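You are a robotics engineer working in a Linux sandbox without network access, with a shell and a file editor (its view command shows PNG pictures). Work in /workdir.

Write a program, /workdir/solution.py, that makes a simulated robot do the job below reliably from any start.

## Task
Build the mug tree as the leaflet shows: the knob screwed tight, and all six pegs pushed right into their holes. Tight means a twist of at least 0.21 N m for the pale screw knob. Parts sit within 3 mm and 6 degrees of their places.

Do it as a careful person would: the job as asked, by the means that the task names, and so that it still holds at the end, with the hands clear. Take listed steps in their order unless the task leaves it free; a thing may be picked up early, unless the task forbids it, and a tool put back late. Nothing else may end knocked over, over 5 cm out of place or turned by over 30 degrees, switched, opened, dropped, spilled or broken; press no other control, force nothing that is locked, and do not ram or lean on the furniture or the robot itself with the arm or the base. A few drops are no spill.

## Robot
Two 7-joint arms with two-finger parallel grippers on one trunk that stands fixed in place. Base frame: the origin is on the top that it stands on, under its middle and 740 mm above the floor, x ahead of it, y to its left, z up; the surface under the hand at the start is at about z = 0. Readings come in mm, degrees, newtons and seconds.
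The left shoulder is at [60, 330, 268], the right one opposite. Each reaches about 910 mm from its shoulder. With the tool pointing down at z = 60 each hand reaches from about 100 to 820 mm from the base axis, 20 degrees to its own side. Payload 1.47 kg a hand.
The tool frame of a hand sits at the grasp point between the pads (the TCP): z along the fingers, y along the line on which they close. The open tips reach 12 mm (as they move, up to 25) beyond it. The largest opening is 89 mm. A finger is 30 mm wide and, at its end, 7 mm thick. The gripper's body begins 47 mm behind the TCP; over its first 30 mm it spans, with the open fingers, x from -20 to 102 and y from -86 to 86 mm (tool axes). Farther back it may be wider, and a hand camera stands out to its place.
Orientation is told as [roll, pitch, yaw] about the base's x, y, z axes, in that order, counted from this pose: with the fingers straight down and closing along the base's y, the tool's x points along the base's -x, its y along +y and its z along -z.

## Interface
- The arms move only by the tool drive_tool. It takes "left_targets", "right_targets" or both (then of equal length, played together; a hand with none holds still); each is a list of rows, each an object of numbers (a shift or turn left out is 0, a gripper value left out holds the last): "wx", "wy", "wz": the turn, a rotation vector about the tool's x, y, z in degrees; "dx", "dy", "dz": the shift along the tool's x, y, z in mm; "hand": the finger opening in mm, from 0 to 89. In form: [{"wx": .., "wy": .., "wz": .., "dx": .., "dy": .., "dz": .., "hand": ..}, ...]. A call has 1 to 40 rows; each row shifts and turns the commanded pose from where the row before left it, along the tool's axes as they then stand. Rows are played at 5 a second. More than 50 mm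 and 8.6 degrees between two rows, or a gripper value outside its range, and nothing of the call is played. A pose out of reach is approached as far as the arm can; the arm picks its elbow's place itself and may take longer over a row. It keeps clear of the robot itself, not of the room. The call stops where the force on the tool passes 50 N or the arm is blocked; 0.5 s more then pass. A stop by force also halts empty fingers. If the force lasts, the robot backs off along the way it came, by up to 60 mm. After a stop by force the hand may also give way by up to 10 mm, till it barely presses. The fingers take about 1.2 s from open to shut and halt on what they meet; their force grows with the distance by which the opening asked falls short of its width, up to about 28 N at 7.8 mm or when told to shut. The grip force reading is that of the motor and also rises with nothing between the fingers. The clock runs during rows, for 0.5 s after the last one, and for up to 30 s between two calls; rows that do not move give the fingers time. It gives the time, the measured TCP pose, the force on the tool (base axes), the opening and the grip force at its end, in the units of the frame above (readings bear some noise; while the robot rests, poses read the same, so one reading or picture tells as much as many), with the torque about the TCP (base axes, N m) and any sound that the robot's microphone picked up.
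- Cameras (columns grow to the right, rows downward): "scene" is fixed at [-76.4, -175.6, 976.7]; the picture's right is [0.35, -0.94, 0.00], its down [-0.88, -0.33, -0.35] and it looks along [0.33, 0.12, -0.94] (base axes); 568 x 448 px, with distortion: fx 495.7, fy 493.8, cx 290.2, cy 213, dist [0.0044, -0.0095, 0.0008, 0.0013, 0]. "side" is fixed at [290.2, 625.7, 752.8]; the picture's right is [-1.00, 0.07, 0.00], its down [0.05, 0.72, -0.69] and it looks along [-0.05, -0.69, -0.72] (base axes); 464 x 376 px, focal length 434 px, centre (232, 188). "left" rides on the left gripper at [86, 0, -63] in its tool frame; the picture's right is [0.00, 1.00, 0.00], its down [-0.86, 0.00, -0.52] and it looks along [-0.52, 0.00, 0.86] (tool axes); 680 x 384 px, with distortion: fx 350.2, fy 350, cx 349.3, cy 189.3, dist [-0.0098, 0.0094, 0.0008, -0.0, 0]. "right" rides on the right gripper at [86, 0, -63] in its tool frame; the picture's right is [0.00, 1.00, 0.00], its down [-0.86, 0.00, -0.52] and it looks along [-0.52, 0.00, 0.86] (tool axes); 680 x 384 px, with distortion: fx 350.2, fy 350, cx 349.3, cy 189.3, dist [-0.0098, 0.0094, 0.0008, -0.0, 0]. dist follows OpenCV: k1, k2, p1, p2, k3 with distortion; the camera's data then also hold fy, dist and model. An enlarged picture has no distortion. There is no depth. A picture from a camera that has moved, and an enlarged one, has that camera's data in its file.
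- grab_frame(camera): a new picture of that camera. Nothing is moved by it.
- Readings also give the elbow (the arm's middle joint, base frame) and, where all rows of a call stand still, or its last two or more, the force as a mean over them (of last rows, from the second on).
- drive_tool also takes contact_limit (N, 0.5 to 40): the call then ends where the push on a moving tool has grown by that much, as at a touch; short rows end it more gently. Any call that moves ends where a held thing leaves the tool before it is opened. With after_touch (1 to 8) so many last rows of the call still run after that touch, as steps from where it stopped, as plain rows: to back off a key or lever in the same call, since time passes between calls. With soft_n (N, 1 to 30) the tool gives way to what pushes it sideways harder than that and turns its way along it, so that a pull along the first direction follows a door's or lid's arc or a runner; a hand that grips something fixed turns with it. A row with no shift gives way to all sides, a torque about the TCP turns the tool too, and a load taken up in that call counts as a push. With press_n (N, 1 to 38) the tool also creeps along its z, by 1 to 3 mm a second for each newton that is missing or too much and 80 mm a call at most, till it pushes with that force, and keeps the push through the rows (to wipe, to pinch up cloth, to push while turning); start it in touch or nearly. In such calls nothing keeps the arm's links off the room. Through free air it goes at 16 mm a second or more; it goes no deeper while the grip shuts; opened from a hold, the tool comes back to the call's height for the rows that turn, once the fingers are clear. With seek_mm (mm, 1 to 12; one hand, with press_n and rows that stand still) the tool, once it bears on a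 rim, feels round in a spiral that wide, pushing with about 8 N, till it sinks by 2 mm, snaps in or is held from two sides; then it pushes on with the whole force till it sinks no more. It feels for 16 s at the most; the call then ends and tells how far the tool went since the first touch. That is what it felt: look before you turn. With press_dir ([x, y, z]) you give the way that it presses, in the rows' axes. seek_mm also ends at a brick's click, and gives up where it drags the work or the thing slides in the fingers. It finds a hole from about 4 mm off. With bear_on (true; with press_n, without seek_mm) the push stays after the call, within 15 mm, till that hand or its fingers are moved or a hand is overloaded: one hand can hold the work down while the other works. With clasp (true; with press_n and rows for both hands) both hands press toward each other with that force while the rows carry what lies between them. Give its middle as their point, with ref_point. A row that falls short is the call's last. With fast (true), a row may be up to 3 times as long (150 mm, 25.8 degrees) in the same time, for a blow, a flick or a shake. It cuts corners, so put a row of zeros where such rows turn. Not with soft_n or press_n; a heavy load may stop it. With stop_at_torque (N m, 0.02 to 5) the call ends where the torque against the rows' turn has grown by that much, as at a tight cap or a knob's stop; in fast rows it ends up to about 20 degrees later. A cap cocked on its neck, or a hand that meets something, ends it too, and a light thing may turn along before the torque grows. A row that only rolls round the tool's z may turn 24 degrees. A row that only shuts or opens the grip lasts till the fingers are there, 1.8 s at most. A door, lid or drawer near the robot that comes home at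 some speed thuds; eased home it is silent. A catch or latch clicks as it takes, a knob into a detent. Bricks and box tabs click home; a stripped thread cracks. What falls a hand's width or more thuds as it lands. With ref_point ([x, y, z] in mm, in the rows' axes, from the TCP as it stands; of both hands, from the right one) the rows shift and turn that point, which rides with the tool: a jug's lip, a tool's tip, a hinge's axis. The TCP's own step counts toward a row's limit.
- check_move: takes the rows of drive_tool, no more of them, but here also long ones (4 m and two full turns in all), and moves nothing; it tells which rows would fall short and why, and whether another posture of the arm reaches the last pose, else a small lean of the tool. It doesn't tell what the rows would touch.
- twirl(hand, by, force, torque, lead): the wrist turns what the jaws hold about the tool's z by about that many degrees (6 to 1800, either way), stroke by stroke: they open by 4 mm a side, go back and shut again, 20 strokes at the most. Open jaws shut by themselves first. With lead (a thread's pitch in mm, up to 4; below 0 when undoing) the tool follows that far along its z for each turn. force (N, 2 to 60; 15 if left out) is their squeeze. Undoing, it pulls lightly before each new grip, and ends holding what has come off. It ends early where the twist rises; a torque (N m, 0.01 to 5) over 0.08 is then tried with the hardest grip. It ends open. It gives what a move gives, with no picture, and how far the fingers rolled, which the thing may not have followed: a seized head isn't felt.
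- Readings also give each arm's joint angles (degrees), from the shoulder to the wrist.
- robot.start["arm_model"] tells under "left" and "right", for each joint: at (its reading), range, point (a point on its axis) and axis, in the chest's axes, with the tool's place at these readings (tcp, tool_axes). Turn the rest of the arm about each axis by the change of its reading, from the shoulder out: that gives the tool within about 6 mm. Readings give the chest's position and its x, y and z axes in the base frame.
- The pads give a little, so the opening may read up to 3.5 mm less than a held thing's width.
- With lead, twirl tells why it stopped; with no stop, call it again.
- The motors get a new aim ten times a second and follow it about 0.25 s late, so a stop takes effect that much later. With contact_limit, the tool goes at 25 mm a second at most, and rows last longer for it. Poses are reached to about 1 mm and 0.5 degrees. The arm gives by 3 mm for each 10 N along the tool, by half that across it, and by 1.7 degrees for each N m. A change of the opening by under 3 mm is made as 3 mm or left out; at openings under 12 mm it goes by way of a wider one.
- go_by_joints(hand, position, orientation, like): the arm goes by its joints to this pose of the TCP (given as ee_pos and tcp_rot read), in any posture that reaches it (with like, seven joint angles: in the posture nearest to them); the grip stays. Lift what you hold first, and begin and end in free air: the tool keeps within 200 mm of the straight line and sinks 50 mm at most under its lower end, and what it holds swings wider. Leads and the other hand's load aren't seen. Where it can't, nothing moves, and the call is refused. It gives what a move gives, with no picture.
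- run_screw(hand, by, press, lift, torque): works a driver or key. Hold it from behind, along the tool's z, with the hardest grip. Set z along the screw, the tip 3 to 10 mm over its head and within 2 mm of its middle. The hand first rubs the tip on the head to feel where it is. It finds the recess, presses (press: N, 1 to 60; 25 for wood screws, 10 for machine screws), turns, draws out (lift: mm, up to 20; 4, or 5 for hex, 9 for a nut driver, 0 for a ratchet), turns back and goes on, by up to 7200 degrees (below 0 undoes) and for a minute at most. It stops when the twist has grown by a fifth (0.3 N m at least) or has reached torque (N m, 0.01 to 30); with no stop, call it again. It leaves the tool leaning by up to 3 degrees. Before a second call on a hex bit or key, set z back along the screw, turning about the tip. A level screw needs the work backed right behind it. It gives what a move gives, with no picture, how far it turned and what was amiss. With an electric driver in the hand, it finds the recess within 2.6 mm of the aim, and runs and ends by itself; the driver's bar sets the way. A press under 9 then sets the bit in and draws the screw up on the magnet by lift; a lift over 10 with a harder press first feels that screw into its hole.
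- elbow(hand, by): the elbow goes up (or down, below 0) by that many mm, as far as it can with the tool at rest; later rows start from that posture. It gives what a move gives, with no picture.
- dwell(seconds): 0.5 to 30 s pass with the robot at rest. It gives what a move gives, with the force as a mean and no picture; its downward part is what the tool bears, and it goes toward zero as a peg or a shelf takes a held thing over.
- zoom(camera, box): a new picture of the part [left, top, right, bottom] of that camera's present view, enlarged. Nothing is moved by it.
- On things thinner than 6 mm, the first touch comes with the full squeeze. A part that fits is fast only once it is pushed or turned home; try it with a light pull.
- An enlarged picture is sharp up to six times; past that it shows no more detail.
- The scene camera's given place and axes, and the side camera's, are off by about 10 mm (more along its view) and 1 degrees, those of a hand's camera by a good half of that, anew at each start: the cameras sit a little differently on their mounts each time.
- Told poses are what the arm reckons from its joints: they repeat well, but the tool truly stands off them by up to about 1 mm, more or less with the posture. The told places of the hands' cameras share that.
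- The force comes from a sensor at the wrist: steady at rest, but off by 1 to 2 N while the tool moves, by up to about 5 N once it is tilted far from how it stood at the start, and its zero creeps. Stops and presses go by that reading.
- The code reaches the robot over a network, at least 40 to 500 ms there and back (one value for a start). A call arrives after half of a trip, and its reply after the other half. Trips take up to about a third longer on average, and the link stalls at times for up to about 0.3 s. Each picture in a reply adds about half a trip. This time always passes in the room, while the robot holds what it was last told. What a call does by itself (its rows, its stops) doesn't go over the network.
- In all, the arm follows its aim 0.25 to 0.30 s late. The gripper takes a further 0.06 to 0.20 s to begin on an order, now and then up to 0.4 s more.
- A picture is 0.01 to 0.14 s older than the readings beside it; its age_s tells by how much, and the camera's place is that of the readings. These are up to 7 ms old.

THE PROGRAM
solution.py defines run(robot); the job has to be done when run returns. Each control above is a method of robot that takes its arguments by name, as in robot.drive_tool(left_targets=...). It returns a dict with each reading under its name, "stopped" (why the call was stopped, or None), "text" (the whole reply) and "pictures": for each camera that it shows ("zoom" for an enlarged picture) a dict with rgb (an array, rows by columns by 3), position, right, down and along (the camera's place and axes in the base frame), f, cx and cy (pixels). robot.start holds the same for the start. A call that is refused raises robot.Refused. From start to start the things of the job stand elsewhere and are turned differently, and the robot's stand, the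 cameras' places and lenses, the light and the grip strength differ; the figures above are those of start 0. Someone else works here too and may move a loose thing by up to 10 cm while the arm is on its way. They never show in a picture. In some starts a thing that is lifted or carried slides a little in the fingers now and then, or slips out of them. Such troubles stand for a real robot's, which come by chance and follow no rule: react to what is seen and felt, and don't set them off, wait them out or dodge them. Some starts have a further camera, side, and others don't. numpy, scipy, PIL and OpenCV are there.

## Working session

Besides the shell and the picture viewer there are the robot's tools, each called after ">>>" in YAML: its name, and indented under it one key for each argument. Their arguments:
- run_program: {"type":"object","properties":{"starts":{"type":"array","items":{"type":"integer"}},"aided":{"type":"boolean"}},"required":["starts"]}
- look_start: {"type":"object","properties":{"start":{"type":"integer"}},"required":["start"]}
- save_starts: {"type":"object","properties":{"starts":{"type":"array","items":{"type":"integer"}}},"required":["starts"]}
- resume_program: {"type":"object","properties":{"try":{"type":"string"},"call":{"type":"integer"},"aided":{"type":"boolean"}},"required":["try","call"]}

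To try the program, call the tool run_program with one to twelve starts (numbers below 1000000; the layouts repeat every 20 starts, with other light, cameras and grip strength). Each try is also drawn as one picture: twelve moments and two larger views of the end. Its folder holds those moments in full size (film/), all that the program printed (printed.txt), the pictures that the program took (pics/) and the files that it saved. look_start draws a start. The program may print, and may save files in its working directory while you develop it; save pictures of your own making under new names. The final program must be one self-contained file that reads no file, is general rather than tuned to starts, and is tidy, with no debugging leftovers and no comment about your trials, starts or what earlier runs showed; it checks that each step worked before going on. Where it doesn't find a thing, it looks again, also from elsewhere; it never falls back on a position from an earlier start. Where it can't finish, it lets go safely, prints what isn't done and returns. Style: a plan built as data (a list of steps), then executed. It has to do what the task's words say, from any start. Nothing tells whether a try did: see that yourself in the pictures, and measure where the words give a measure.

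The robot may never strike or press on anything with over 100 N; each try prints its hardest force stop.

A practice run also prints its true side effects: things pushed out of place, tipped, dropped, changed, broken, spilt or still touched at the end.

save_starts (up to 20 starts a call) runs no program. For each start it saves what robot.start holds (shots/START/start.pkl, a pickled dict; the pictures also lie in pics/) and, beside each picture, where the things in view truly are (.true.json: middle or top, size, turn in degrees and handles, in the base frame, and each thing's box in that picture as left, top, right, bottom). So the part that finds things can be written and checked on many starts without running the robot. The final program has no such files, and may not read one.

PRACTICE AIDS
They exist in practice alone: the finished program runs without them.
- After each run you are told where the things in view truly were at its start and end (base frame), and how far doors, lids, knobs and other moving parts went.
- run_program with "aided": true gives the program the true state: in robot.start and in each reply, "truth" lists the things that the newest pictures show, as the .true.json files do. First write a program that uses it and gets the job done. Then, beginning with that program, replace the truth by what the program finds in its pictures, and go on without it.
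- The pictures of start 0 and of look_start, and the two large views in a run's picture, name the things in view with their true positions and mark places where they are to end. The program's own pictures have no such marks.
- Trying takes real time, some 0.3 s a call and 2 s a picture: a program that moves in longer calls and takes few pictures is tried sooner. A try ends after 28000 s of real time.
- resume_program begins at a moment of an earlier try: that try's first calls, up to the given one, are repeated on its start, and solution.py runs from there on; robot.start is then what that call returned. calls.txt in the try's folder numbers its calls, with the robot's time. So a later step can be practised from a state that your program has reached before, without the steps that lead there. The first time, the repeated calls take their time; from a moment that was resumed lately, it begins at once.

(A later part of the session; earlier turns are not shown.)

```bash
cd /workdir; cat src/20_vision.py
```

```text
# ---------------------------------------------------------------- shapes

def perpendicular(points, tangents, outward, eye):
    """Normals of the planes through the eye and these pieces of edge, pointing outward."""
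    normals = unit(np.cross(tangents, points - eye))
    return normals * np.where(np.sum(normals * outward, -1) < 0, -1, 1)[:, None]


@dataclass
class Edges:
    """Points on edges, with the normals of the planes in which the eye sees them."""
    points: np.ndarray
    normals: np.ndarray

    def __add__(self, other):
        return Edges(np.r_[self.points, other.points], np.r_[self.normals, other.normals])

    def __getitem__(self, which):
        return Edges(self.points[which], self.normals[which])

    def moved(self, T):
        return Edges(apply(T, self.points), self.normals @ T[:3, :3].T)


class Turned:
    """A part turned on a lathe. Its frame is at the middle of its underside, z along its axis."""

    def __init__(self, name, colour, profile, bore=0.0, holes=False):
        self.name, self.colour, self.bore, self.holes = name, colour, bore, holes
        self.profile = np.array(profile, float)
        self.radius, self.height = self.profile.max(0)
        self.middle = UP * self.height / 2

    def rings(self, count=24):
        around = heading(np.linspace(0, 360, count, endpoint=False))
        return self.profile[:, None, :1] * around + self.profile[:, None, 1:] * UP

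    def outline(self, eye):
        """Where the line of sight grazes the part, seen from a point in its frame."""
        closed = np.r_[[[0, self.profile[0, 1]]], self.profile, [[0, self.profile[-1, 1]]]]
        steps = np.diff(closed, axis=0)
        faces = unit(steps[:, ::-1] * [1, -1])
        distance, towards = max(norm(eye[:2]), 1e-6), bearing(eye)
        level = np.sum(faces * (closed[:-1] - [0, eye[2]]), 1)
        spacing = max(1.5, self.radius / 14)
        points, tangents, outward = [], [], []
        for start, step, (out, up), offset in zip(closed, steps, faces, level):
            if abs(offset) < abs(out) * distance:
                count = int(norm(step) / spacing + 0.7)
                r, z = (start + (np.arange(count)[:, None] + 0.5) / max(count, 1) * step).T
                for side in (-1, 1):
                    way = heading(towards + side * np.degrees(np.arccos(offset / (out * distance))))
                    points.append(r[:, None] * way + z[:, None] * UP)
                    tangents.append(np.tile(step[0] * way + step[1] * UP, (count, 1)))
                    outward.append(np.tile(out * way + up * UP, (count, 1)))
        for k, (r, z) in enumerate(self.profile):
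            if steps[k, 0] * steps[k + 1, 1] > steps[k, 1] * steps[k + 1, 0]:
                angles = np.linspace(0, 360, int(2 * np.pi * r / spacing) + 1, endpoint=False)
                facing = faces[k:k + 2, :1] * distance * np.cos(np.radians(angles - towards)) - level[k:k + 2, None]
                ways = heading(angles[facing[0] * facing[1] < 0])
                out, up = faces[k] + faces[k + 1]
                points.append(r * ways + z * UP)
                tangents.append(np.cross(UP, ways))
                outward.append(out * ways + up * UP)
        points, tangents, outward = map(np.concatenate, (points, tangents, outward))
        return Edges(points, perpendicular(points, tangents, outward, eye))

    def marks(self, eye, bore=True, holes=True):
        """The rims of the bore and of the peg holes that face the eye."""
        around = heading(np.arange(0, 360, 15.0))
        rims = []
        if bore and self.bore and abs(unit(eye - self.middle)[2]) > 0.5:
            rims.append(self.bore * around + UP * self.height * (eye[2] > 0))
        for angle in HOLE_BEARINGS if holes and self.holes else ():
            mouth, axis = hole(angle)
            if unit(eye - mouth) @ heading(angle) > 0.25:
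                rims.append(hole_rim(angle, around))
        edges = Edges(np.empty((0, 3)), np.empty((0, 3)))
        for rim in rims:
            edges += Edges(rim, perpendicular(rim, np.roll(rim, 1, 0) - np.roll(rim, -1, 0), rim - rim.mean(0), eye))
        return edges

    def balls(self):
        """Balls that cover the part."""
        radius = min(self.radius, self.height / 2)
        heights = np.linspace(0.8 * radius, self.height - 0.8 * radius, int(self.height / radius / 1.5) + 1)
        return np.array([(0, 0, z, self.radius + 1) for z in heights])

    def tiers(self):
        """Cylinders (radius, bottom, top) that cover the part: one for its wide end, one for what is slender."""
        r, z = self.profile.T
        last = min(np.flatnonzero(r > self.radius / 2)[-1] + 1, len(r) - 1)
        return [(self.radius, z[0], z[last])] + [(r[last:].max(), z[last], self.height)] * int(z[last] < self.height - 5)


def hole(angle):
    """The mouth of a hub's peg hole and its axis, pointing out."""
    return heading(angle) * HUB.radius + UP * HOLE_HEIGHT, heading(angle, HOLE_RISE)


def hole_rim(angle, around):
    """Points where the hole meets the hub's wall, or nearer to or farther from its axis as `around` is scaled."""
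    side, up = around[:, :1] * HOLE_RADIUS, around[:, 1:2] * HOLE_RADIUS
    out = np.sqrt(HUB.radius ** 2 - side ** 2)
    rise = np.radians(HOLE_RISE)
    z = HOLE_HEIGHT + up / np.cos(rise) + (out - HUB.radius) * np.tan(rise)
    return out * heading(angle) + side * heading(angle + 90) + z * UP


HOLE_BEARINGS, HOLE_HEIGHT, HOLE_RISE, HOLE_RADIUS = (0.0, 120.0, 240.0), 30.5, 40.0, 5.1
HUB = Turned("hub", "pale", [(21.7, 0), (28.2, 2.8), (28.9, 4.9), (29, 40.7), (27.8, 44.4), (24.3, 49), (20.9, 50)],
             4.6, True)
SPACER = Turned("spacer", "red", [(17, 0), (18, 2), (18, 5), (14, 9), (17.5, 20), (17.5, 32), (14, 43), (18, 47),
                                  (18, 50), (17, 52)], 4.6)
COLLAR = Turned("collar", "red", [(13.5, 0), (18.3, 7), (18.3, 13), (13.5, 20)], 4.6)
KNOB = Turned("knob", "pale", [(11.7, 0), (13.1, 1.5), (13, 4.8), (8.5, 11), (12.1, 15), (15.7, 21), (15.7, 30),
                               (14.8, 33), (7.4, 42.4), (2.5, 47.2), (0.5, 48)])
PEG = Turned("peg", "dark", [(3.4, 0), (4.87, 1.8), (4.87, 30), (7, 31.4), (7.2, 34.4), (5.8, 37.4), (6.9, 51.1),
                             (5.15, 80.5), (8.2, 86.3), (8.1, 90.8), (0.4, 95)])
DISC = Turned("foot", "red", [(80, 0), (80, 11), (72, 18)])
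FOOT = Turned("foot", "red", [(80, 0), (80, 11), (72, 18), (58, 21), (32, 24), (22, 30), (14.5, 40), (23.5, 58),
                              (21.5, 73), (14, 85), (20.5, 94), (20, 98)])
ROD = Turned("rod", "steel", [(4, 98), (4, 279.8), (2.8, 281)])
MALLET_HEAD = Turned("mallet", "brown", [(33, 0), (37, 12), (35, 70), (28, 88)])
MALLET = Turned("mallet", "brown", [(45, 0), (45, 100), (22, 110), (22, 245)])


# ---------------------------------------------------------------- pictures

TONES = np.float32([[1, -1, 0], [0, 1, -1], [1 / 3, 1 / 3, 1 / 3]]).T
TONE_WEIGHTS = np.float32([3.0, 3.0, 1.0])


def soft_step(value, width):
    return 0.5 + 0.5 * np.tanh(value / width / 2)


def finger_blocks(opening):
    """The corners of boxes that cover the fingers and their links, in the tool frame."""
    half, tip = opening / 2, fingertip_reach(opening)
    boxes = [((-15, 15), (half, half + 7.3), (tip - 46, tip)), ((-8, 8), (half, half + 14.5), (tip - 60, tip - 17)),
             ((-20, 20), (half + 4, half + 40), (tip - 62, tip - 38))]
    return [np.array(list(itertools.product(*box))) * [1, side, 1] for box in boxes for side in (-1, 1)]


def told_frame(picture):
    u, _, v = np.linalg.svd(np.c_[picture["right"], picture["down"], picture["along"]])
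    return pose(picture["position"], u @ v)


class View:
    """A picture without its distortion, as tones: log red/green, log green/blue and log brightness."""

    def __init__(self, picture, frame, table=0.0, tool=None, opening=None, in_way=np.empty((0, 4))):
        self.frame, self.table, self.tool, self.opening, self.in_way = frame, table, tool, opening, in_way
        self.focal = np.array([picture["f"], picture.get("fy", picture["f"])])
        self.centre = np.array([picture["cx"], picture["cy"]])
        rgb = np.ascontiguousarray(picture["rgb"])
        if "dist" in picture:
            lens = np.r_[np.c_[np.diag(self.focal), self.centre], [[0, 0, 1]]]
            rgb = cv2.undistort(rgb, lens, np.array(picture["dist"]))
        self.light = cv2.GaussianBlur(rgb.astype(np.float32), (0, 0), 0.7) + 6
        self.tones = np.log(self.light) @ TONES
        self.size = np.array(rgb.shape[1::-1])

    @property
    def eye(self):
        return self.frame[:3, 3]

    def in_tool_frame(self):
        view = copy.copy(self)
        view.frame, view.tool = inverse(self.tool) @ self.frame, np.eye(4)
        view.in_way = np.c_[apply(inverse(self.tool), self.in_way[:, :3]), self.in_way[:, 3]]
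        return view

    def depth(self, points):
        return (points - self.eye) @ self.frame[:3, 2]

    def project(self, points):
        local = (np.asarray(points) - self.eye) @ self.frame[:3, :3]
        return local[..., :2] / np.maximum(local[..., 2:], 1.0) * self.focal + self.centre

    def on_plane(self, pixels, z=0.0):
        rays = np.concatenate([(pixels - self.centre) / self.focal, np.ones(pixels.shape[:-1] + (1,))], -1)
        rays = rays @ self.frame[:3, :3].T
        return self.eye + rays * (z - self.eye[2]) / np.minimum(rays[..., 2:], -1e-6)

    def sample(self, image, pixels):
        """An image's values at any array of pixels; zero outside it."""
        flat = np.clip(pixels.reshape(-1, 2), -9, 9000).astype(np.float32)
        grid = np.resize(flat, (len(flat) // 256 + 1, 256, 2))
        values = cv2.remap(image, grid, None, cv2.INTER_LINEAR)
        return values.reshape((-1,) + image.shape[2:])[:len(flat)].reshape(pixels.shape[:-1] + image.shape[2:])

    def shows(self, points):
        return (self.sample(self.clear, self.project(points)) > 0.9) & (self.depth(points) > 20)

    def paint(self, mask, points, value=1.0):
        """Marks what the convex hull of these points covers."""
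        if (self.depth(points) > 3).all():
            corners = cv2.convexHull(np.clip(self.project(points), -9000, 9000).astype(np.float32))
            cv2.fillConvexPoly(mask, np.round(corners * 8).astype(np.int32), value, shift=3)

    def silhouette(self, shape, frame):
        mask = np.zeros(self.size[::-1], np.float32)
        rings = apply(frame, shape.rings())
        for lower, upper in zip(rings, rings[1:]):
            self.paint(mask, np.r_[lower, upper])
        return mask

    @cached_property
    def clear(self):
        """Where the picture shows the room and not the hand's own fingers or the balls that are in its way."""
        hidden = np.ones(self.size[::-1], np.float32)
        hidden[3:-3, 3:-3] = 0
        for block in finger_blocks(self.opening) if self.tool is not None else ():
            self.paint(hidden, apply(self.tool, block))
        for ball in self.in_way[self.depth(self.in_way[:, :3]) > self.in_way[:, 3]]:
            centre, size = self.project(ball[:3]), 1.1 * ball[3] * self.focal[0] / self.depth(ball[:3])
            cv2.circle(hidden, np.clip(centre, -9000, 9000).astype(int).tolist(), int(size), 1.0, -1)
        return 1 - cv2.dilate(hidden, np.ones((int(self.focal[0] / 120) * 2 + 1,) * 2))

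    @cached_property
    def colours(self):
        """How much each pixel looks like each material."""
        red, yellow, bright = np.moveaxis(self.tones - np.float32(self.table), -1, 0)
        small = cv2.resize(np.clip(bright * 60 + 128, 0, 255).astype(np.uint8), None, fx=0.25, fy=0.25)
        around = (cv2.resize(cv2.medianBlur(small, 31), self.size).astype(np.float32) - 128) / 60
        reddish = soft_step(red - 0.07 - 0.35 * np.maximum(yellow, 0.1), 0.02)
        return {"red": reddish,
                "pale": soft_step(yellow + 0.05 * np.clip(bright, -1, 1) - 0.115, 0.02) * (1 - reddish),
                "dark": soft_step(np.maximum(around, -0.4) - bright - 0.27, 0.05) * soft_step(red + 0.06, 0.02),
                "brown": soft_step(yellow - 0.11, 0.02) * soft_step(0.25 - red, 0.03) * soft_step(-bright, 0.08),
                "paper": soft_step(-red - yellow - 0.12, 0.025) * soft_step(bright, 0.08)}

    def normals(self, edges):
        return unit((edges.normals @ self.frame[:3, :3])[:, :2] / self.focal)

    def contrast(self, edges, offsets):
        """How sharply the tones change at these distances (mm) outward of each edge point."""
        scale = self.focal[0] / self.depth(edges.points)[:, None, None]
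        normals = self.normals(edges)[:, None]
        pixels = self.project(edges.points)[:, None] + normals * offsets[:, None] * scale
        step = np.maximum(1.0, 0.6 * (offsets[1] - offsets[0]) * scale) * normals
        along = np.clip(0.5 * scale, 0.7, 3.0) * normals[..., ::-1] * [1, -1]
        outer, inner = (sum(self.sample(self.light, pixels + k * along + side) for k in (-1, 0, 1)) for side in (step, -step))
        level = cv2.blur(outer + inner, (15, 1)) / 2 + 1e-3
        inside = ((pixels > 3) & (pixels < self.size - 4)).all(-1)
        return norm((outer - inner) / level @ TONES * TONE_WEIGHTS) * inside

    def find_edges(self, edges, reach):
        """The pixel of the sharpest edge within reach (mm) of each point, and how clear it is (0 to 1)."""
        scale = self.focal[0] / self.depth(edges.points)
        reach = max(reach, 2.0 / np.median(scale))
        offsets = np.linspace(-reach, reach, 25)
        contrast = self.contrast(edges, offsets)
        peaks = (contrast[:, 1:-1] >= contrast[:, :-2]) & (contrast[:, 1:-1] >= contrast[:, 2:])
        best = 1 + np.argmax(contrast[:, 1:-1] * peaks * (1 - 0.6 * (offsets[1:-1] / reach) ** 2), 1)
        rows = np.arange(len(best))
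        before, peak, after = (contrast[rows, best + k] for k in (-1, 0, 1))
        fraction = np.clip((after - before) / (2 * (2 * peak - before - after) + 1e-6), -0.5, 0.5)
        distance = (offsets[best] + fraction * (offsets[1] - offsets[0])) * scale
        pixels = self.project(edges.points) + self.normals(edges) * distance[:, None]
        return pixels, np.clip((peak - 0.04) / 0.14, 0, 1) * peaks[rows, best - 1]


# ---------------------------------------------------------------- measuring things

@dataclass(eq=False)
class Thing:
    """A part and its frame."""
    shape: Turned
    frame: np.ndarray

    @property
    def place(self):
        return self.frame[:3, 3]

    @property
    def axis(self):
        return self.frame[:3, 2]

    @property
    def upright(self):
        return abs(self.axis[2]) > 0.9

    @property
    def upside_down(self):
        return self.axis[2] < -0.9

    @property
    def middle(self):
        return apply(self.frame, self.shape.middle)

    @property
    def yaw(self):
        return bearing(self.frame[:3, 0])

    def moved(self, T):
        return Thing(self.shape, T @ self.frame)

    def facing_camera(self):
        """The same load in a frame that has its x on the camera's side."""
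        return Thing(self.shape, self.frame @ upright(0, bearing(CAMERA_PLACE @ self.frame[:3, :3])))

    def balls(self):
        balls = self.shape.balls()
        return np.c_[apply(self.frame, balls[:, :3]), balls[:, 3]]

    def cylinders(self):
        return [(*self.place[:2], radius, *sorted(self.place[2] + self.axis[2] * np.array(ends)))
                for radius, *ends in self.shape.tiers()]


def visible_edges(view, things, hiding=(), bore=True, holes=True):
    """The edges of these things that no finger and no other thing hides."""
    everything = [*things, *hiding]
    masks = [view.silhouette(thing.shape, thing.frame) for thing in everything]
    found = Edges(np.empty((0, 3)), np.empty((0, 3)))
    for thing, own in zip(things, masks):
        eye = apply(inverse(thing.frame), view.eye)
        outline = thing.shape.outline(eye).moved(thing.frame)
        margin = np.maximum(1.5, 0.4 * view.focal[0] / np.maximum(view.depth(outline.points), 10))[:, None]
        edges = outline[view.sample(own, view.project(outline.points) + margin * view.normals(outline)) < 0.5]
        edges += thing.shape.marks(eye, bore, holes).moved(thing.frame)
        pixels = view.project(edges.points)
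        shown = (view.sample(view.clear, pixels) > 0.9) & (view.depth(edges.points) > 20)
        for other, mask in zip(everything, masks):
            if other is not thing:
                covered = view.sample(cv2.dilate(mask, np.ones((5, 5))), pixels) > 0.1
                shown &= ~(covered & in_front(other, edges.points, view.eye))
        found += edges[shown]
    return found


def in_front(thing, points, eye):
    """Whether the thing, where it covers these points in a picture, is the nearer."""
    start, ends = apply(inverse(thing.frame), eye), apply(inverse(thing.frame), points)
    samples = ends[:, None] + unit(start - ends)[:, None] * np.arange(0.0, 320.0, 3.0)[:, None]
    r, z = thing.shape.profile.T
    inside = norm(samples[..., :2]) < np.interp(samples[..., 2], z, r, left=-9, right=-9) + 1.5
    return inside.any(1)


@dataclass
class Fit:
    """A motion that brings things to where pictures show them, and the share of their edges that then agree."""
    motion: np.ndarray
    agreement: float
    count: int


def fit(views, things, spread, about=None, hiding=(), reach=4.0, **marks):
    """Moves things as one body till their edges meet those in the pictures.

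    `spread` tells how far they may be off: shifts along and turns round the axes of the frame `about`.
    """
    def edges_after(motion):
        moved = [thing.moved(motion) for thing in things]
        pairs = [(view, visible_edges(view, moved, hiding, **marks)) for view in views]
        return [(view, edges) for view, edges in pairs if len(edges.points)]

    about = pose(things[0].middle) if about is None else about
    shift = best_shift(edges_after(np.eye(4)), about[:3, :3], np.array(spread[:3], float), reach)
    return align(edges_after, about, np.array(spread, float), shift, (min(reach, 3.0), 2.0, 1.2, 0.8))


def align(edges_after, about, spread, shift, windows):
    """Seeks each edge within a narrowing window, and each time solves for the motion that meets them best."""
    state, free = np.r_[shift, 0, 0, 0], np.flatnonzero(spread)

    def motion(values):
        return about @ pose(values[:3], rotation(values[3:])) @ inverse(about)

    agreement, count = 0.0, 0
    for window in windows:
        seen = [(view, apply(inverse(motion(state)), edges.points), view.normals(edges), *view.find_edges(edges, window))
                for view, edges in edges_after(motion(state))]
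        if not seen:
            break
        clearness = np.concatenate([item[4] for item in seen])
        pixel = np.concatenate([view.depth(apply(motion(state), points)) / view.focal[0] for view, points, *_ in seen])

        def misses(values):
            return pixel * np.concatenate([np.sum((view.project(apply(motion(values), points)) - pixels) * normals, 1)
                                           for view, points, normals, pixels, _ in seen])

        noise = 0.08 + 0.35 * pixel
        J = np.array([misses(state + 0.01 * np.eye(6)[k]) - misses(state) for k in free]).T / 0.01
        for _ in range(6):
            miss = misses(state)
            weight = 0.25 * clearness / (1 + (miss / (noise + window / 8)) ** 2) ** 2 / noise ** 2
            state[free] -= np.linalg.solve(J.T @ (weight[:, None] * J) + np.diag(spread[free] ** -2.0),
                                           J.T @ (weight * miss) + state[free] / spread[free] ** 2)
        agreement = float(np.mean((np.abs(misses(state)) < 0.3 + pixel) * np.minimum(2 * clearness, 1)))
        count = len(pixel)
    return Fit(motion(state), agreement, count)


def best_shift(seen, axes, spread, reach):
    """The shift, up to reach, that lays the most edge points on edges."""
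    steps = np.linspace(-reach, reach, 2 * int(min(reach / 0.7, 12)) + 1)
    grid = np.array(list(itertools.product(*[steps[np.abs(steps) <= 3 * s + 1e-6] for s in spread])))
    votes = -0.5 * np.sum((grid / np.maximum(spread, 1e-6)) ** 2, 1)
    offsets = np.linspace(-1.8 * reach, 1.8 * reach, 2 * len(steps) + 9)
    for view, edges in seen:
        edges = edges[::len(edges.points) // 120 + 1]
        strength = np.minimum(view.contrast(edges, offsets) / 0.3, 1)
        index = np.round((grid @ axes.T @ edges.normals.T - offsets[0]) / (offsets[1] - offsets[0])).astype(int)
        votes += strength[np.arange(len(strength)), np.clip(index, 0, len(offsets) - 1)].sum(1)
    return grid[np.argmax(votes)]


def measure_held(view, load):
    """A part in the fingers, all in the tool frame, and how well the view agrees. It may have slid far, or swivelled."""
    def attempt(trial, shift, swivel, reach, doubt):
        found = fit([view], [trial], (shift, 0.3, shift, 0.2, swivel, 0.2), reach=reach, holes=False)
        return trial.moved(found.motion), found.agreement * min(found.count / 30, 1) - doubt

    outward = load.axis * np.sign(load.axis[2])
    rated = [attempt(load, 1.5, 0.2, 3, 0)]
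    rated += [attempt(load.moved(pose(slide * outward)), 4, 0.2, 9, 0.04) for slide in (0, 10, 20, 30, 40)]
    slid = max(rated, key=lambda pair: pair[1])[0]
    if load.shape is PEG:
        rated = swivelled_pegs(view, load) + swivelled_pegs(view, slid)
    else:
        rated.append(attempt(slid, 4, 6, 6, 0.14))
    return max(rated, key=lambda pair: pair[1])


def swivelled_pegs(view, peg):
    """Rated guesses at a peg that may have swivelled between the fingertips as its end was pushed aside."""
    pivot = peg.place + peg.axis * ((UP * (fingertip_reach(view.opening) - 2) - peg.place) @ peg.axis)
    starts = [(swivel, 1.0) for swivel in (0, -4, 4, -8, 8, -13, 13, -19, 19)] + [(0, 3.5), (-7, 3.5), (7, 3.5)]
    rated = []
    for swivel, slide in starts:
        trial = peg.moved(turned(rotation([0, swivel, 0]), pivot))
        spread = (0.8 * slide, 0.3, 1.5 * slide, 0.2, 2, 0.2)
        found = fit([view], [trial], spread, pose(pivot), reach=4 * slide, holes=False)
        doubt = 0.003 * abs(swivel) + 0.02 * slide
        rated.append((trial.moved(found.motion), found.agreement * min(found.count / 30, 1) - doubt))
    return rated


def finger_edges(opening, eye):
    """The outline of the fingers in the tool frame."""
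    pieces = [((15.3, 6.9, -4), (15.3, 6.9, -14), (0, 1, 0), 8), ((15.3, 3.3, -0.8), (15.3, 5.5, -0.8), (0, 0, 1), 4),
              ((7.4, 13.8, -23), (7.4, 13.8, -33), (0, 1, 0), 8)]
    if opening > 45:
        pieces += [((9, 0, 0.2), (-9, 0, 0.2), (0, -1, 1), 10), ((-14.8, 0, -7), (-14.8, 0, -34), (-1, -1, 0), 16)]
    corner = np.array([0, opening / 2, fingertip_reach(opening)])
    rows = np.array([(point + corner, np.subtract(end, start), outward) for start, end, outward, count in pieces
                     for point in np.linspace(start, end, count)])
    points, tangents, outward = np.concatenate([rows, rows * [1, -1, 1]]).transpose(1, 0, 2)
    return Edges(points, perpendicular(points, tangents, outward, eye))


def camera_mount(views):
    """A hand camera's true frame in the tool frame, from where it sees the fingers at several openings."""
    views = [view.in_tool_frame() for view in views]
    told = views[0].frame
    sideways = np.arange(-21, 21.1, 1.2)
    shifts = np.array(list(itertools.product(sideways, sideways, np.arange(-35, 35.1, 2.5))))
    votes = 0
    for view in views:
        edges = finger_edges(view.opening, view.eye)[::2]
        pixels, step = view.project(edges.points + (shifts @ CAMERA_AXES.T)[:, None]), 3 * view.normals(edges)
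        bright = np.ascontiguousarray(view.tones[..., 2])
        votes += np.clip(view.sample(bright, pixels + step) - view.sample(bright, pixels - step), -0.5, 0.5).sum(1)

    def edges_after(motion):
        return [(view, finger_edges(view.opening, apply(inverse(motion), view.eye)).moved(motion)) for view in views]

    found = align(edges_after, told, np.array([6, 6, 12, 0.5, 0.5, 0.5]), shifts[np.argmax(votes)], (2, 1.2, 0.8, 0.6))
    return inverse(found.motion) @ told, found.agreement
```

```bash
cd /workdir; cat src/40_bench.py src/50_hands.py
```

```text
# ---------------------------------------------------------------- what stands where

KIT = {HUB: 2, SPACER: 1, COLLAR: 1, KNOB: 1, PEG: 6}
UNSEEN_TABLE = (280.0, 0.0, 520.0, 0.0, 285.0)
SWEEP = [(112, 345, 408), (72, 310, 450)]  # the room that a hand needs to turn the knob: radius, bottom, top


class Camera:
    """A hand's camera, with its true place on the hand and the tones in which it shows the table."""

    def __init__(self, arm):
        self.arm, self.rig = arm, arm.rig
        self.mount, self.table = pose(CAMERA_PLACE, CAMERA_AXES), None

    def look(self, point=None, size=None):
        """A new view; with a size, an enlarged one that shows so many mm round the point from top to bottom."""
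        arm = self.arm
        frame, in_way = arm.pose @ self.mount, self.rig.other(arm).balls()
        if size is None:
            picture = self.rig.call("grab_frame", camera=arm.side)["pictures"][arm.side]
        else:
            lens = self.rig.robot.start["pictures"][arm.side]
            whole, local = np.array(lens["rgb"].shape[1::-1]), apply(inverse(frame), point)
            half = whole / 2 * np.clip(size * lens["f"] / local[2] / whole[1], 1 / 6, 0.99)
            middle = np.clip(local[:2] / local[2] * lens["f"] + [lens["cx"], lens["cy"]], half, whole - half)
            box = np.r_[middle - half, middle + half].round().astype(int).tolist()
            picture = self.rig.call("zoom", camera=arm.side, box=box)["pictures"]["zoom"]
            in_way = in_way[norm(in_way[:, :3] - frame[:3, 3]) < norm(local)]
        return View(picture, frame, self.table, arm.pose, arm.opening, in_way)

    def calibrate(self, views):
        """Works out the camera's place and the table's tones from its first views, and puts those views right."""
        mount, agreement = camera_mount(views)
        if agreement < 0.4:
            raise Trouble(f"the {self.arm.side} camera does not show its fingers clearly")
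        self.mount = mount
        for view in views:
            view.frame = view.tool @ mount
        self.table = table_tones(views)
        for view in views:
            view.table = self.table


class Bench:
    """What is known about the things on the table."""

    def __init__(self, rig):
        self.rig = rig
        self.leaflet = self.wall = self.foot = self.rod = None
        self.stack, self.pegs, self.loose, self.bystanders = [], [], [], []
        self.sockets, self.misses = [], []
        self.overviews = self.start_views()
        self.place_scenery(self.overviews)

    @property
    def tree(self):
        return [self.foot, self.rod, *self.stack, *self.pegs] if self.foot else []

    @property
    def hubs(self):
        return [part for part in self.stack if part.shape is HUB]

    def move_tree(self, motion):
        for part in self.tree:
            part.frame = motion @ part.frame

    def obstacles(self, arm=None, without=()):
        """All that is in the way of this arm; without an arm, the robot's arms are left out."""
        found = Obstacles(TRUNK + [(x, y, 35, 0, BLOCK_TOP) for x, y, _ in self.sockets], [], self.leaflet, self.wall)
        if self.foot is None:
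            found.cylinders.append(UNSEEN_TABLE)
        for thing in [*self.tree, *self.loose, *self.bystanders]:
            if thing not in without:
                found.cylinders += thing.cylinders() if thing.upright else []
                found.balls += [] if thing.upright else list(thing.balls())
        if arm:
            other = self.rig.other(arm)
            found.balls += [*other.balls(), (*other.linkage.shoulder, 120)]
            if other.duty == "screwing":
                found.cylinders += [(*self.foot.place[:2], *tier) for tier in SWEEP]
        return found

    def start_views(self):
        """The pictures of the start that show enough of the table to tell its tones."""
        views = []
        for name, picture in self.rig.robot.start["pictures"].items():
            own = [(arm.pose, arm.opening) for arm in self.rig.arms if arm.side == name] or [(None, None)]
            arms = np.concatenate([arm.balls() for arm in self.rig.arms if arm.side != name])
            view = View(picture, told_frame(picture), None, *own[0], arms)
            view.table = table_tones([view])
            if view.table is not None:
                views.append(view)
        return views

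    def place_scenery(self, views):
        """Finds the leaflet and the wall, and leaves the leaflet's pictures of the parts out of these views."""
        leaflet = find_leaflet(views)
        self.leaflet = self.leaflet if leaflet is None else leaflet
        for view in views if self.leaflet is not None else ():
            view.paint(view.clear, apply(self.leaflet, LEAFLET_FACE), 0.0)
        self.wall = find_wall(views) or self.wall

    def wanted(self):
        """How many of each shape should be loose on the table."""
        used = [*self.stack, *self.pegs, *[arm.load for arm in self.rig.arms if arm.load]]
        return {shape: count - sum(part.shape is shape for part in used) for shape, count in KIT.items()}

    def missing(self):
        return [shape for shape, count in self.wanted().items() if sum(t.shape is shape for t in self.loose) < count]

    def places(self, step):
        """Where a loose thing might rest: not in anything solid, nor where two close looks have shown nothing."""
        places = grid(*WORK_AREA, step)
        solid = Obstacles(TRUNK + [(*arm.linkage.shoulder[:2], 55, 0, 99) for arm in self.rig.arms], wall=self.wall)
        solid.cylinders += [(*a[:2], 12, 0, 99) for a, b in itertools.combinations(self.misses, 2) if norm(a - b) < 12]
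        solid.cylinders += [tier for thing in [self.foot, *self.bystanders] for tier in thing.cylinders()]
        return places[solid.gap(np.c_[places + UP * 10, np.zeros(len(places))]) > 4]

    def take_stock(self, views, may_lie):
        """Finds everything anew in views from above. What none of them shows is taken to be where it was."""
        self.place_scenery(self.overviews + views)
        self.overviews = []
        self.place_foot(views)
        self.bystanders = find_mallet(views, self.places(8)) or self.bystanders
        for view, part in itertools.product(views, self.stack + self.pegs):
            view.paint(view.clear, apply(part.frame, part.shape.rings().reshape(-1, 3)), 0.0)
        unseen = [thing for thing in self.loose if not any(view.shows(thing.middle) for view in views)]
        wanted = {shape: count - sum(t.shape is shape for t in unseen) for shape, count in self.wanted().items()}
        self.loose = unseen + find_parts(views, {s: n for s, n in wanted.items() if n > 0}, self.places(4), may_lie)
        for thing in self.loose:
            if thing.shape is HUB and thing.upright:
                thing.frame = hole_yaw(views, thing)[0].frame
        standing_pegs = [thing.place for thing in self.loose if socket(thing)]
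        self.sockets = standing_pegs + [old for old in self.sockets if all(norm(old - new) > 8 for new in standing_pegs)]

    def place_foot(self, views):
        foot = find_foot(views)
        if foot and self.foot:
            self.move_tree(pose(foot.place - self.foot.place))
        elif foot:
            self.foot, self.rod = foot, Thing(ROD, foot.frame)
        elif self.foot is None:
            raise Lost("the foot is not to be seen")

    def around(self, thing):
        return [other for other in [*self.loose, *self.tree] if other is not thing and norm(other.place - thing.place) < 200]

    def confirm(self, view, thing, reach):
        """Measures a loose thing in a close view. Returns the motion from where it was thought to be."""
        found, agreement = settle([view], thing, reach, self.around(thing))
        if agreement < 0.4 or presence(view, found) < 0.25:
            self.misses.append(thing.middle)
            raise Lost(f"the {thing.shape.name} is not where it was")
        motion, thing.frame = found.frame @ inverse(thing.frame), found.frame
        return motion

    def inspect(self, view, thing):
        """As confirm, for the first close view, which also tells how the thing rests and where a hub's holes are."""
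        def rated(trial):
            trial, agreement = settle([view], trial, 9, self.around(thing))
            return agreement + (hole_yaw([view], trial)[1] if trial.shape is HUB and agreement > 0.5 else 0), trial

        rating, rival = max(map(rated, restings(thing)), key=lambda pair: pair[0])
        likelier = rating > max(rated(thing)[0] + 0.07, 0.6) and presence(view, rival) > 0.4
        if likelier and angle_between(rival.axis, thing.axis) > 10:
            thing.frame = rival.frame
            raise Misjudged(f"the {thing.shape.name} rests otherwise than it seemed")
        motion = self.confirm(view, thing, 9)
        if thing.shape is HUB and thing.axis[2] > 0.9:
            seen, darkness = hole_yaw([view], thing)
            if darkness > 0.3:
                error, thing.frame = wrap(seen.yaw - thing.yaw, 120), seen.frame
                if abs(error) > 12 and self.hubs:
                    raise Misjudged("the hub's holes lie otherwise than it seemed")
        return motion

    def measure_tree(self, views, parts, reach, hiding=()):
        """Moves the tree to where these views show these parts of it."""
        others = [part for part in self.tree if part not in parts]
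        found = fit(views, parts, (reach, reach, 1, 0, 0, 0), None, [*others, *hiding], reach, holes=False)
        if found.agreement < 0.4 or found.count < 20:
            raise Lost("the tree is not where it was")
        self.move_tree(pose(found.motion[:3, 3] * [1, 1, 0]))

    def measure_turn(self, view):
        """Turns the tree to where a view from above shows its pegs, if it does."""
        def clearness(motion):
            edges = visible_edges(view, [peg.moved(motion) for peg in self.pegs], self.stack)
            return view.find_edges(edges, 1.5)[1].mean() if len(edges.points) > 30 else 0.0

        best = max((turned(rotation(UP * turn), self.foot.place) for turn in range(-20, 21, 2)), key=clearness)
        if clearness(best) > 0.65:
            self.move_tree(best)

    def measure_hub(self, view, hub, shift, turn, hiding=()):
        """A hub on the rod as a view from its side shows it; it may be off by about this shift and this turn.

        Returns None if none of its holes shows.
        """
        others = [*[part for part in self.tree if part not in (hub, self.rod)], *hiding]
        found = fit([view], [hub], (shift, shift, 2, 0, 0, 0), None, others, shift, holes=False)
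        if found.agreement < 0.4:
            raise Lost("a hub is not where it should be")
        return measure_holes(view, hub.moved(found.motion), turn, others)

    def measure_seated_peg(self, view, peg):
        """How far a peg stands out of the place that it should have in its hole; None if it is not there."""
        found = fit([view], [peg], (1, 1, 5, 2, 2, 0), peg.frame, self.tree, 9, holes=False)
        seen = peg.moved(found.motion)
        return (seen.place - peg.place) @ peg.axis if found.agreement + presence(view, seen) > 0.7 else None

    def free_spots(self, near, count=5):
        """Places of bare table in both arms' reach that have room round them, the nearest first."""
        places = grid((170, -220), (470, 260), 20)
        room = self.obstacles().gap(np.c_[places + UP * 30, np.zeros(len(places))])
        costs = norm(places - near) / 3 + np.abs(places[:, 1]) / 3 + 3 * np.maximum(110 - room, 0)
        spots = []
        for k in np.argsort(costs):
            if room[k] > 48 and len(spots) < count and all(norm(places[k] - spot) > 70 for spot in spots):
                spots.append(places[k])
        return spots


# ---------------------------------------------------------------- going, looking, taking

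HOVER, USUAL_COST = 95.0, 7.0
RAISING_LEANS = [25, 15, -60, -70]  # at which a thing that lies can be taken so as to stand it up
STATIONS = [(400, 230, 165, 20.0), (310, 130, 90, 55.0), (310, 350, 90, WIDE_OPEN)]  # x, y, yaw, opening; left arm
STATION_HEIGHT = 410.0
PARKING_PLACES = [(x, y, STATION_HEIGHT) for x, y in ((320, 430), (300, 360), (220, 520), (140, 570))]


@dataclass
class Grip:
    """How a part is taken: where on its axis, how far the fingertips go past that point, and at what lean."""
    height: float
    depth: float
    width: float
    opening: float
    lean: float

    @property
    def least_opening(self):
        return self.width + 9

    def at(self, thing, yaw, lean=None):
        """The tool's pose. Close to the table, it grips nearer to the fingers' low corner and less deep."""
        lean = self.lean if lean is None else lean
        point = apply(thing.frame, UP * self.height)
        room = (point[2] if thing.upright else thing.shape.radius) - 2.5
        sin, cos = abs(np.sin(np.radians(lean))), np.cos(np.radians(lean))
        aside = np.clip(15 - (room - 6 * cos) / (sin + 1e-6), 0, 11) if lean else 0.0
        depth = min(self.depth, (room - (15 - aside) * sin) / cos)
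        return pose_with([aside * np.sign(lean), 0, fingertip_reach(self.width) - depth], point, attitude(yaw, lean))

    def poses(self, thing, leans):
        yaws = np.arange(0, 360, 15) if thing.upright else bearing(thing.axis) + np.array([0, 180])
        return [self.at(thing, yaw, lean) for lean in leans for yaw in yaws]


GRIPS = {HUB: Grip(28, 11, 57.6, 82, 35), SPACER: Grip(28, 11, 35.5, 60, 35), COLLAR: Grip(10, 7, 35.6, 60, 0),
         KNOB: Grip(25, 13, 30.8, 55, 0), PEG: Grip(49, 7, 14.0, 30, 0)}


def picking(grasp):
    return [backed(grasp, HOVER), grasp, shifted(grasp, UP * 90)]


def setting_down(load, rest):
    """The tool's pose that puts a load in this frame, or as little above it as keeps the fingers off the table."""
    T = rest @ inverse(load.facing_camera().frame)
    corners = apply(T, [(x, 0, fingertip_reach(GRIPS[load.shape].width)) for x in (-15, 15)])
    return shifted(T, UP * np.clip(3 - corners[:, 2].min(), 0, 12))


def withdrawn(T):
    """Where a hand goes once it has let go: straight up if it points down, else mostly outward."""
    outward = -T[:3, 2] * [1, 1, 0]
    return shifted(T, UP * 90 if norm(outward) < 0.3 else unit(outward) * 105 + UP * 25)


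class Hands:
    """What the two arms can do with loose things."""

    def __init__(self, robot):
        self.rig = Rig(robot)
        self.bench = Bench(self.rig)
        self.cameras = {arm: Camera(arm) for arm in self.rig.arms}

    @property
    def free_arms(self):
        return [arm for arm in self.rig.arms if arm.duty in (None, "parked") and not arm.load]

    def carrier(self, shape):
        return next((arm for arm in self.rig.arms if arm.load and arm.load.shape is shape), None)

    def travel(self, arm, choices, opening=None):
        """Takes the arm to the first pose of the best manoeuvre. Returns that one's index, or None if none works."""
        for route in Planner(arm, self.bench, opening, arm.load).routes(choices)[:8]:
            if arm.can_follow(np.concatenate([route.path, route.work])):
                arm.duty = None
                steps = np.clip(np.minimum(route.gaps, np.roll(route.gaps, -1)), 20, ROW_SHIFT)
                stopped = arm.follow(resample(arm.aim, route.path, steps), opening)
                if stopped:
                    raise Lost(f"the {arm.side} arm was stopped on its way")
                if not arm.is_at(route.path[-1], 8, 4):
                    raise Trouble(f"the {arm.side} arm fell short")
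                return route.choice
        return None

    def go(self, arm, choices, opening=None):
        """As travel, but with the other arm out of the way, and by way of its own parking place if need be."""
        self.park(self.rig.other(arm))
        choice = self.travel(arm, choices, opening)
        if choice is None and arm.duty is None:
            self.park(arm)
            choice = self.travel(arm, choices, opening)
        if choice is None:
            raise NoWay(f"the {arm.side} arm finds no way")
        return choice

    def park(self, arm):
        """Takes an arm that has no duty up and out to its own side, well away from the tree."""
        if arm.duty is None:
            side = np.sign(arm.linkage.shoulder[1])
            places = np.repeat(PARKING_PLACES, 5, 0) * [1, side, 1]
            poses = [[pose(place, attitude(side * (45 * (k % 5) - 270)))] * 2 for k, place in enumerate(places)]
            tree = self.bench.foot.place if self.bench.foot else np.zeros(3)
            costs = np.repeat([0, 3, 3, 4], 5) + np.maximum(300 - norm((places - tree)[:, :2]), 0) / 15
            choices = Choices(poses, costs=costs)
            if self.travel(arm, choices) is None and self.detour(arm, choices) is None:
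                return
            arm.duty = "parked"
            arm.straighten()

    def detour(self, arm, choices):
        """As travel, but first a little way up or inward, the fingers as they point or turned plumb."""
        place, inward = arm.aim[:3, 3], unit((arm.linkage.shoulder - arm.aim[:3, 3]) * [1, 1, 0])
        steps = [[pose(place + UP * rise + inward * nearer, R)] * 2 for rise in (0, 100, 200) for nearer in (0, 120)
                 for R in (arm.aim[:3, :3], attitude(bearing(arm.aim[:3, 1]) - 90))]
        routes = Planner(arm, self.bench, load=arm.load).routes(Choices(steps))
        for step, route in {route.choice: route for route in routes}.items():
            if (Planner(arm, self.bench, None, arm.load, (route.work[-1], route.joints)).routes(choices)
                    and self.travel(arm, Choices([steps[step]])) is not None):
                return self.travel(arm, choices)
        return None

    def views_from_above(self, arm, shift):
        """Views of the arm's half of the table, each at another opening of the fingers."""
        side, views = np.sign(arm.linkage.shoulder[1]), []
        changes = np.array(list(itertools.product((0, -50), (0, 50), (0, -20, 20))))
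        for x, y, yaw, opening in STATIONS:
            poses = [[pose([x + dx + shift[0], side * (y + dy + shift[1]), STATION_HEIGHT],
                           attitude(side * (yaw + turn + shift[2]), -15))] * 2 for dx, dy, turn in changes]
            self.park(self.rig.other(arm))
            if self.travel(arm, Choices(poses, costs=np.abs(changes) @ [0.1, 0.1, 0.2]), opening) is not None:
                views.append(self.cameras[arm].look())
        if self.cameras[arm].table is None:
            self.cameras[arm].calibrate(views)
        return views

    def survey(self, may_lie=tuple(KIT)):
        """Looks the table over with each free hand, from further places for as long as a part is missing."""
        views = []
        for shift in ((0, 0, 0), (70, 60, -40), (-70, -20, 40)):
            for arm in self.free_arms:
                views += self.views_from_above(arm, shift)
            if views:
                self.bench.take_stock(views, may_lie)
            if not self.bench.missing():
                return
            may_lie = tuple(KIT)
        self.bench.misses.clear()

    def grasp_options(self, things, arms, leans, onward):
        """Yields arm, thing and grasp wherever one of the choices `onward(arm, load)` can follow, the best first."""
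        for arm in arms:
            self.park(self.rig.other(arm))
        queue = []
        for thing, arm in itertools.product(things, arms):
            grasps = GRIPS[thing.shape].poses(thing, leans)
            choices = Choices([picking(grasp) for grasp in grasps], [thing])
            routes = Planner(arm, self.bench, GRIPS[thing.shape].least_opening).routes(choices)
            queue += [(route.cost + USUAL_COST, arm, thing, grasps[choice], route)
                      for choice, route in {route.choice: route for route in routes[::-1]}.items()]
        while queue:
            queue.sort(key=lambda option: -option[0])
            _, arm, thing, grasp, route = queue.pop()
            if route is None:
                yield arm, thing, grasp
                continue
            load = thing.moved(inverse(grasp))
            planner = Planner(arm, self.bench, GRIPS[thing.shape].width, load, (route.work[-1], route.joints))
            for best in planner.routes(onward(arm, load), [thing])[:1]:
                queue.append((route.cost + best.cost, arm, thing, grasp, None))

    def take_any(self, *what):
        """Takes a thing by the first of the grasp options that the robot can do. Returns the arm, or None."""
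        for arm, thing, grasp in itertools.islice(self.grasp_options(*what), 12):
            with contextlib.suppress(NoWay):
                self.take(arm, thing, grasp)
                return arm
        return None

    def take(self, arm, thing, grasp):
        """Looks at the thing from near, takes it and lifts it."""
        grip, camera, choices = GRIPS[thing.shape], self.cameras[arm], Choices([picking(grasp)], [thing])
        opening = grip.opening if Planner(arm, self.bench, grip.opening).routes(choices) else grip.least_opening
        self.go(arm, choices, opening)
        grasp = self.bench.inspect(camera.look(), thing) @ grasp
        arm.steer(backed(grasp, 62))
        blocked = arm.steer(backed(grasp, 10), contact_limit=5) or arm.steer(grasp, 5, contact_limit=5)
        try:
            if blocked and not arm.is_at(grasp):
                raise Lost(f"something is in the way to the {thing.shape.name}")
            self.bench.confirm(camera.look(), thing, 4)
            if abs(arm.set_fingers(0) - grip.width) > 4:
                raise Lost(f"the fingers did not close on the {thing.shape.name}")
        except Lost:
            arm.release(opening)
            arm.move(backed(arm.aim, HOVER))
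            raise
        load = thing.moved(inverse(arm.pose))
        arm.load = load.moved(pose([0, -load.middle[1], 0]))
        self.bench.loose.remove(thing)
        arm.move(shifted(arm.aim, UP * 30), 10)
        arm.move(shifted(arm.aim, UP * 60))

    def fetch(self, shape, arms, onward):
        """Returns the arm that holds a part of this shape, ready for the choices `onward(arm, load)`."""
        for _ in range(5):
            if self.carrier(shape):
                return self.carrier(shape)
            things = sorted((thing for thing in self.bench.loose if thing.shape is shape),
                            key=lambda thing: norm(thing.place - self.bench.foot.place))
            if not things:
                raise Lost(f"no {shape.name} is to be seen")
            standing_up = [thing for thing in things if thing.upright and not thing.upside_down]
            if (self.take_any(standing_up, arms, [GRIPS[shape].lean], onward)
                    or shape is PEG and self.take_any(things, arms, [0, 20, 38, -12, -42, -55], onward)):
                return self.carrier(shape)
            if not any(self.bring_within_reach(thing) for thing in things):
                raise NoWay(f"the {shape.name} is out of reach")
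        raise Trouble(f"the {shape.name} cannot be taken as it must be")

    def bring_within_reach(self, thing):
        """Stands a thing on a free spot in front of the robot, or lays it ready for that. Returns whether it could."""
        if thing.upside_down:
            moves = [(RAISING_LEANS, self.beds)]
        elif thing.upright:
            moves = [([0, 25, -25, -50], self.stands)]
        else:
            moves = [(RAISING_LEANS, self.stands), ([0, 20, -20], self.beds)]
        return any(self.relocate(thing, leans, rests(thing)) for leans, rests in moves)

    def stands(self, thing):
        """Frames, each with its cost, in which a thing could stand near where it is."""
        return [(upright(spot, yaw), 0.7 * rank) for rank, spot in enumerate(self.bench.free_spots(thing.middle))
                for yaw in range(0, 360, 30)]

    def beds(self, thing):
        """Frames, each with its cost, in which a thing could lie and be taken so as to stand it up."""
        beds = [Thing(thing.shape, shifted(lying(thing.shape, yaw), spot))
                for spot in self.bench.free_spots(thing.middle) for yaw in range(0, 360, 30)]
        grip, costs = GRIPS[thing.shape], {}
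        pickings = [picking(grip.at(bed, bearing(bed.axis) + 180 * (lean > 0), lean)) for lean in RAISING_LEANS for bed in beds]
        routes = [route for arm in self.free_arms
                  for route in Planner(arm, self.bench, grip.opening).routes(Choices(pickings), [thing])]
        for route in routes:
            bed = beds[route.choice % len(beds)]
            costs[bed] = min(route.cost, costs.get(bed, np.inf))
        return [(bed.frame, cost) for bed, cost in costs.items()]

    @staticmethod
    def settings(load, rests):
        """Ways to set a load down in any of these frames."""
        ends = [setting_down(load, frame) for frame, _ in rests]
        return Choices([[shifted(end, UP * 50), end, backed(end, 70)] for end in ends], costs=[cost for _, cost in rests])

    def relocate(self, thing, leans, rests):
        """Takes a thing at one of these leans and sets it down in one of these frames. Returns whether it could."""
        arm = self.take_any([thing], self.free_arms, leans, lambda _, load: self.settings(load, rests))
        if arm:
            self.set_down(arm, rests)
        return arm is not None

    def set_down(self, arm, rests):
        rest = Thing(arm.load.shape, rests[self.go(arm, self.settings(arm.load, rests))][0])
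        with contextlib.suppress(Misheld):
            self.measure_load(arm)
        end = setting_down(arm.load, rest.frame)
        arm.steer(shifted(end, UP * 15), contact_limit=6)
        arm.steer(shifted(end, -UP * 3), 4, contact_limit=3)
        self.bench.loose.append(rest.moved(pose((arm.carried.middle - rest.middle) * [1, 1, 0])))
        arm.release(GRIPS[rest.shape].opening)
        arm.move(backed(arm.aim, 70))

    def measure_load(self, arm, size=None):
        """Sees how the load sits in the fingers, enlarged to `size` round its lower end if given. Returns the view."""
        view = self.cameras[arm].look(apply(arm.carried.frame, UP * 18), size)
        load, agreement = measure_held(view.in_tool_frame(), arm.load)
        if agreement < 0.45:
            raise Misheld(f"the {load.shape.name} is not in the fingers as it was")
        arm.load = load
        return view
```

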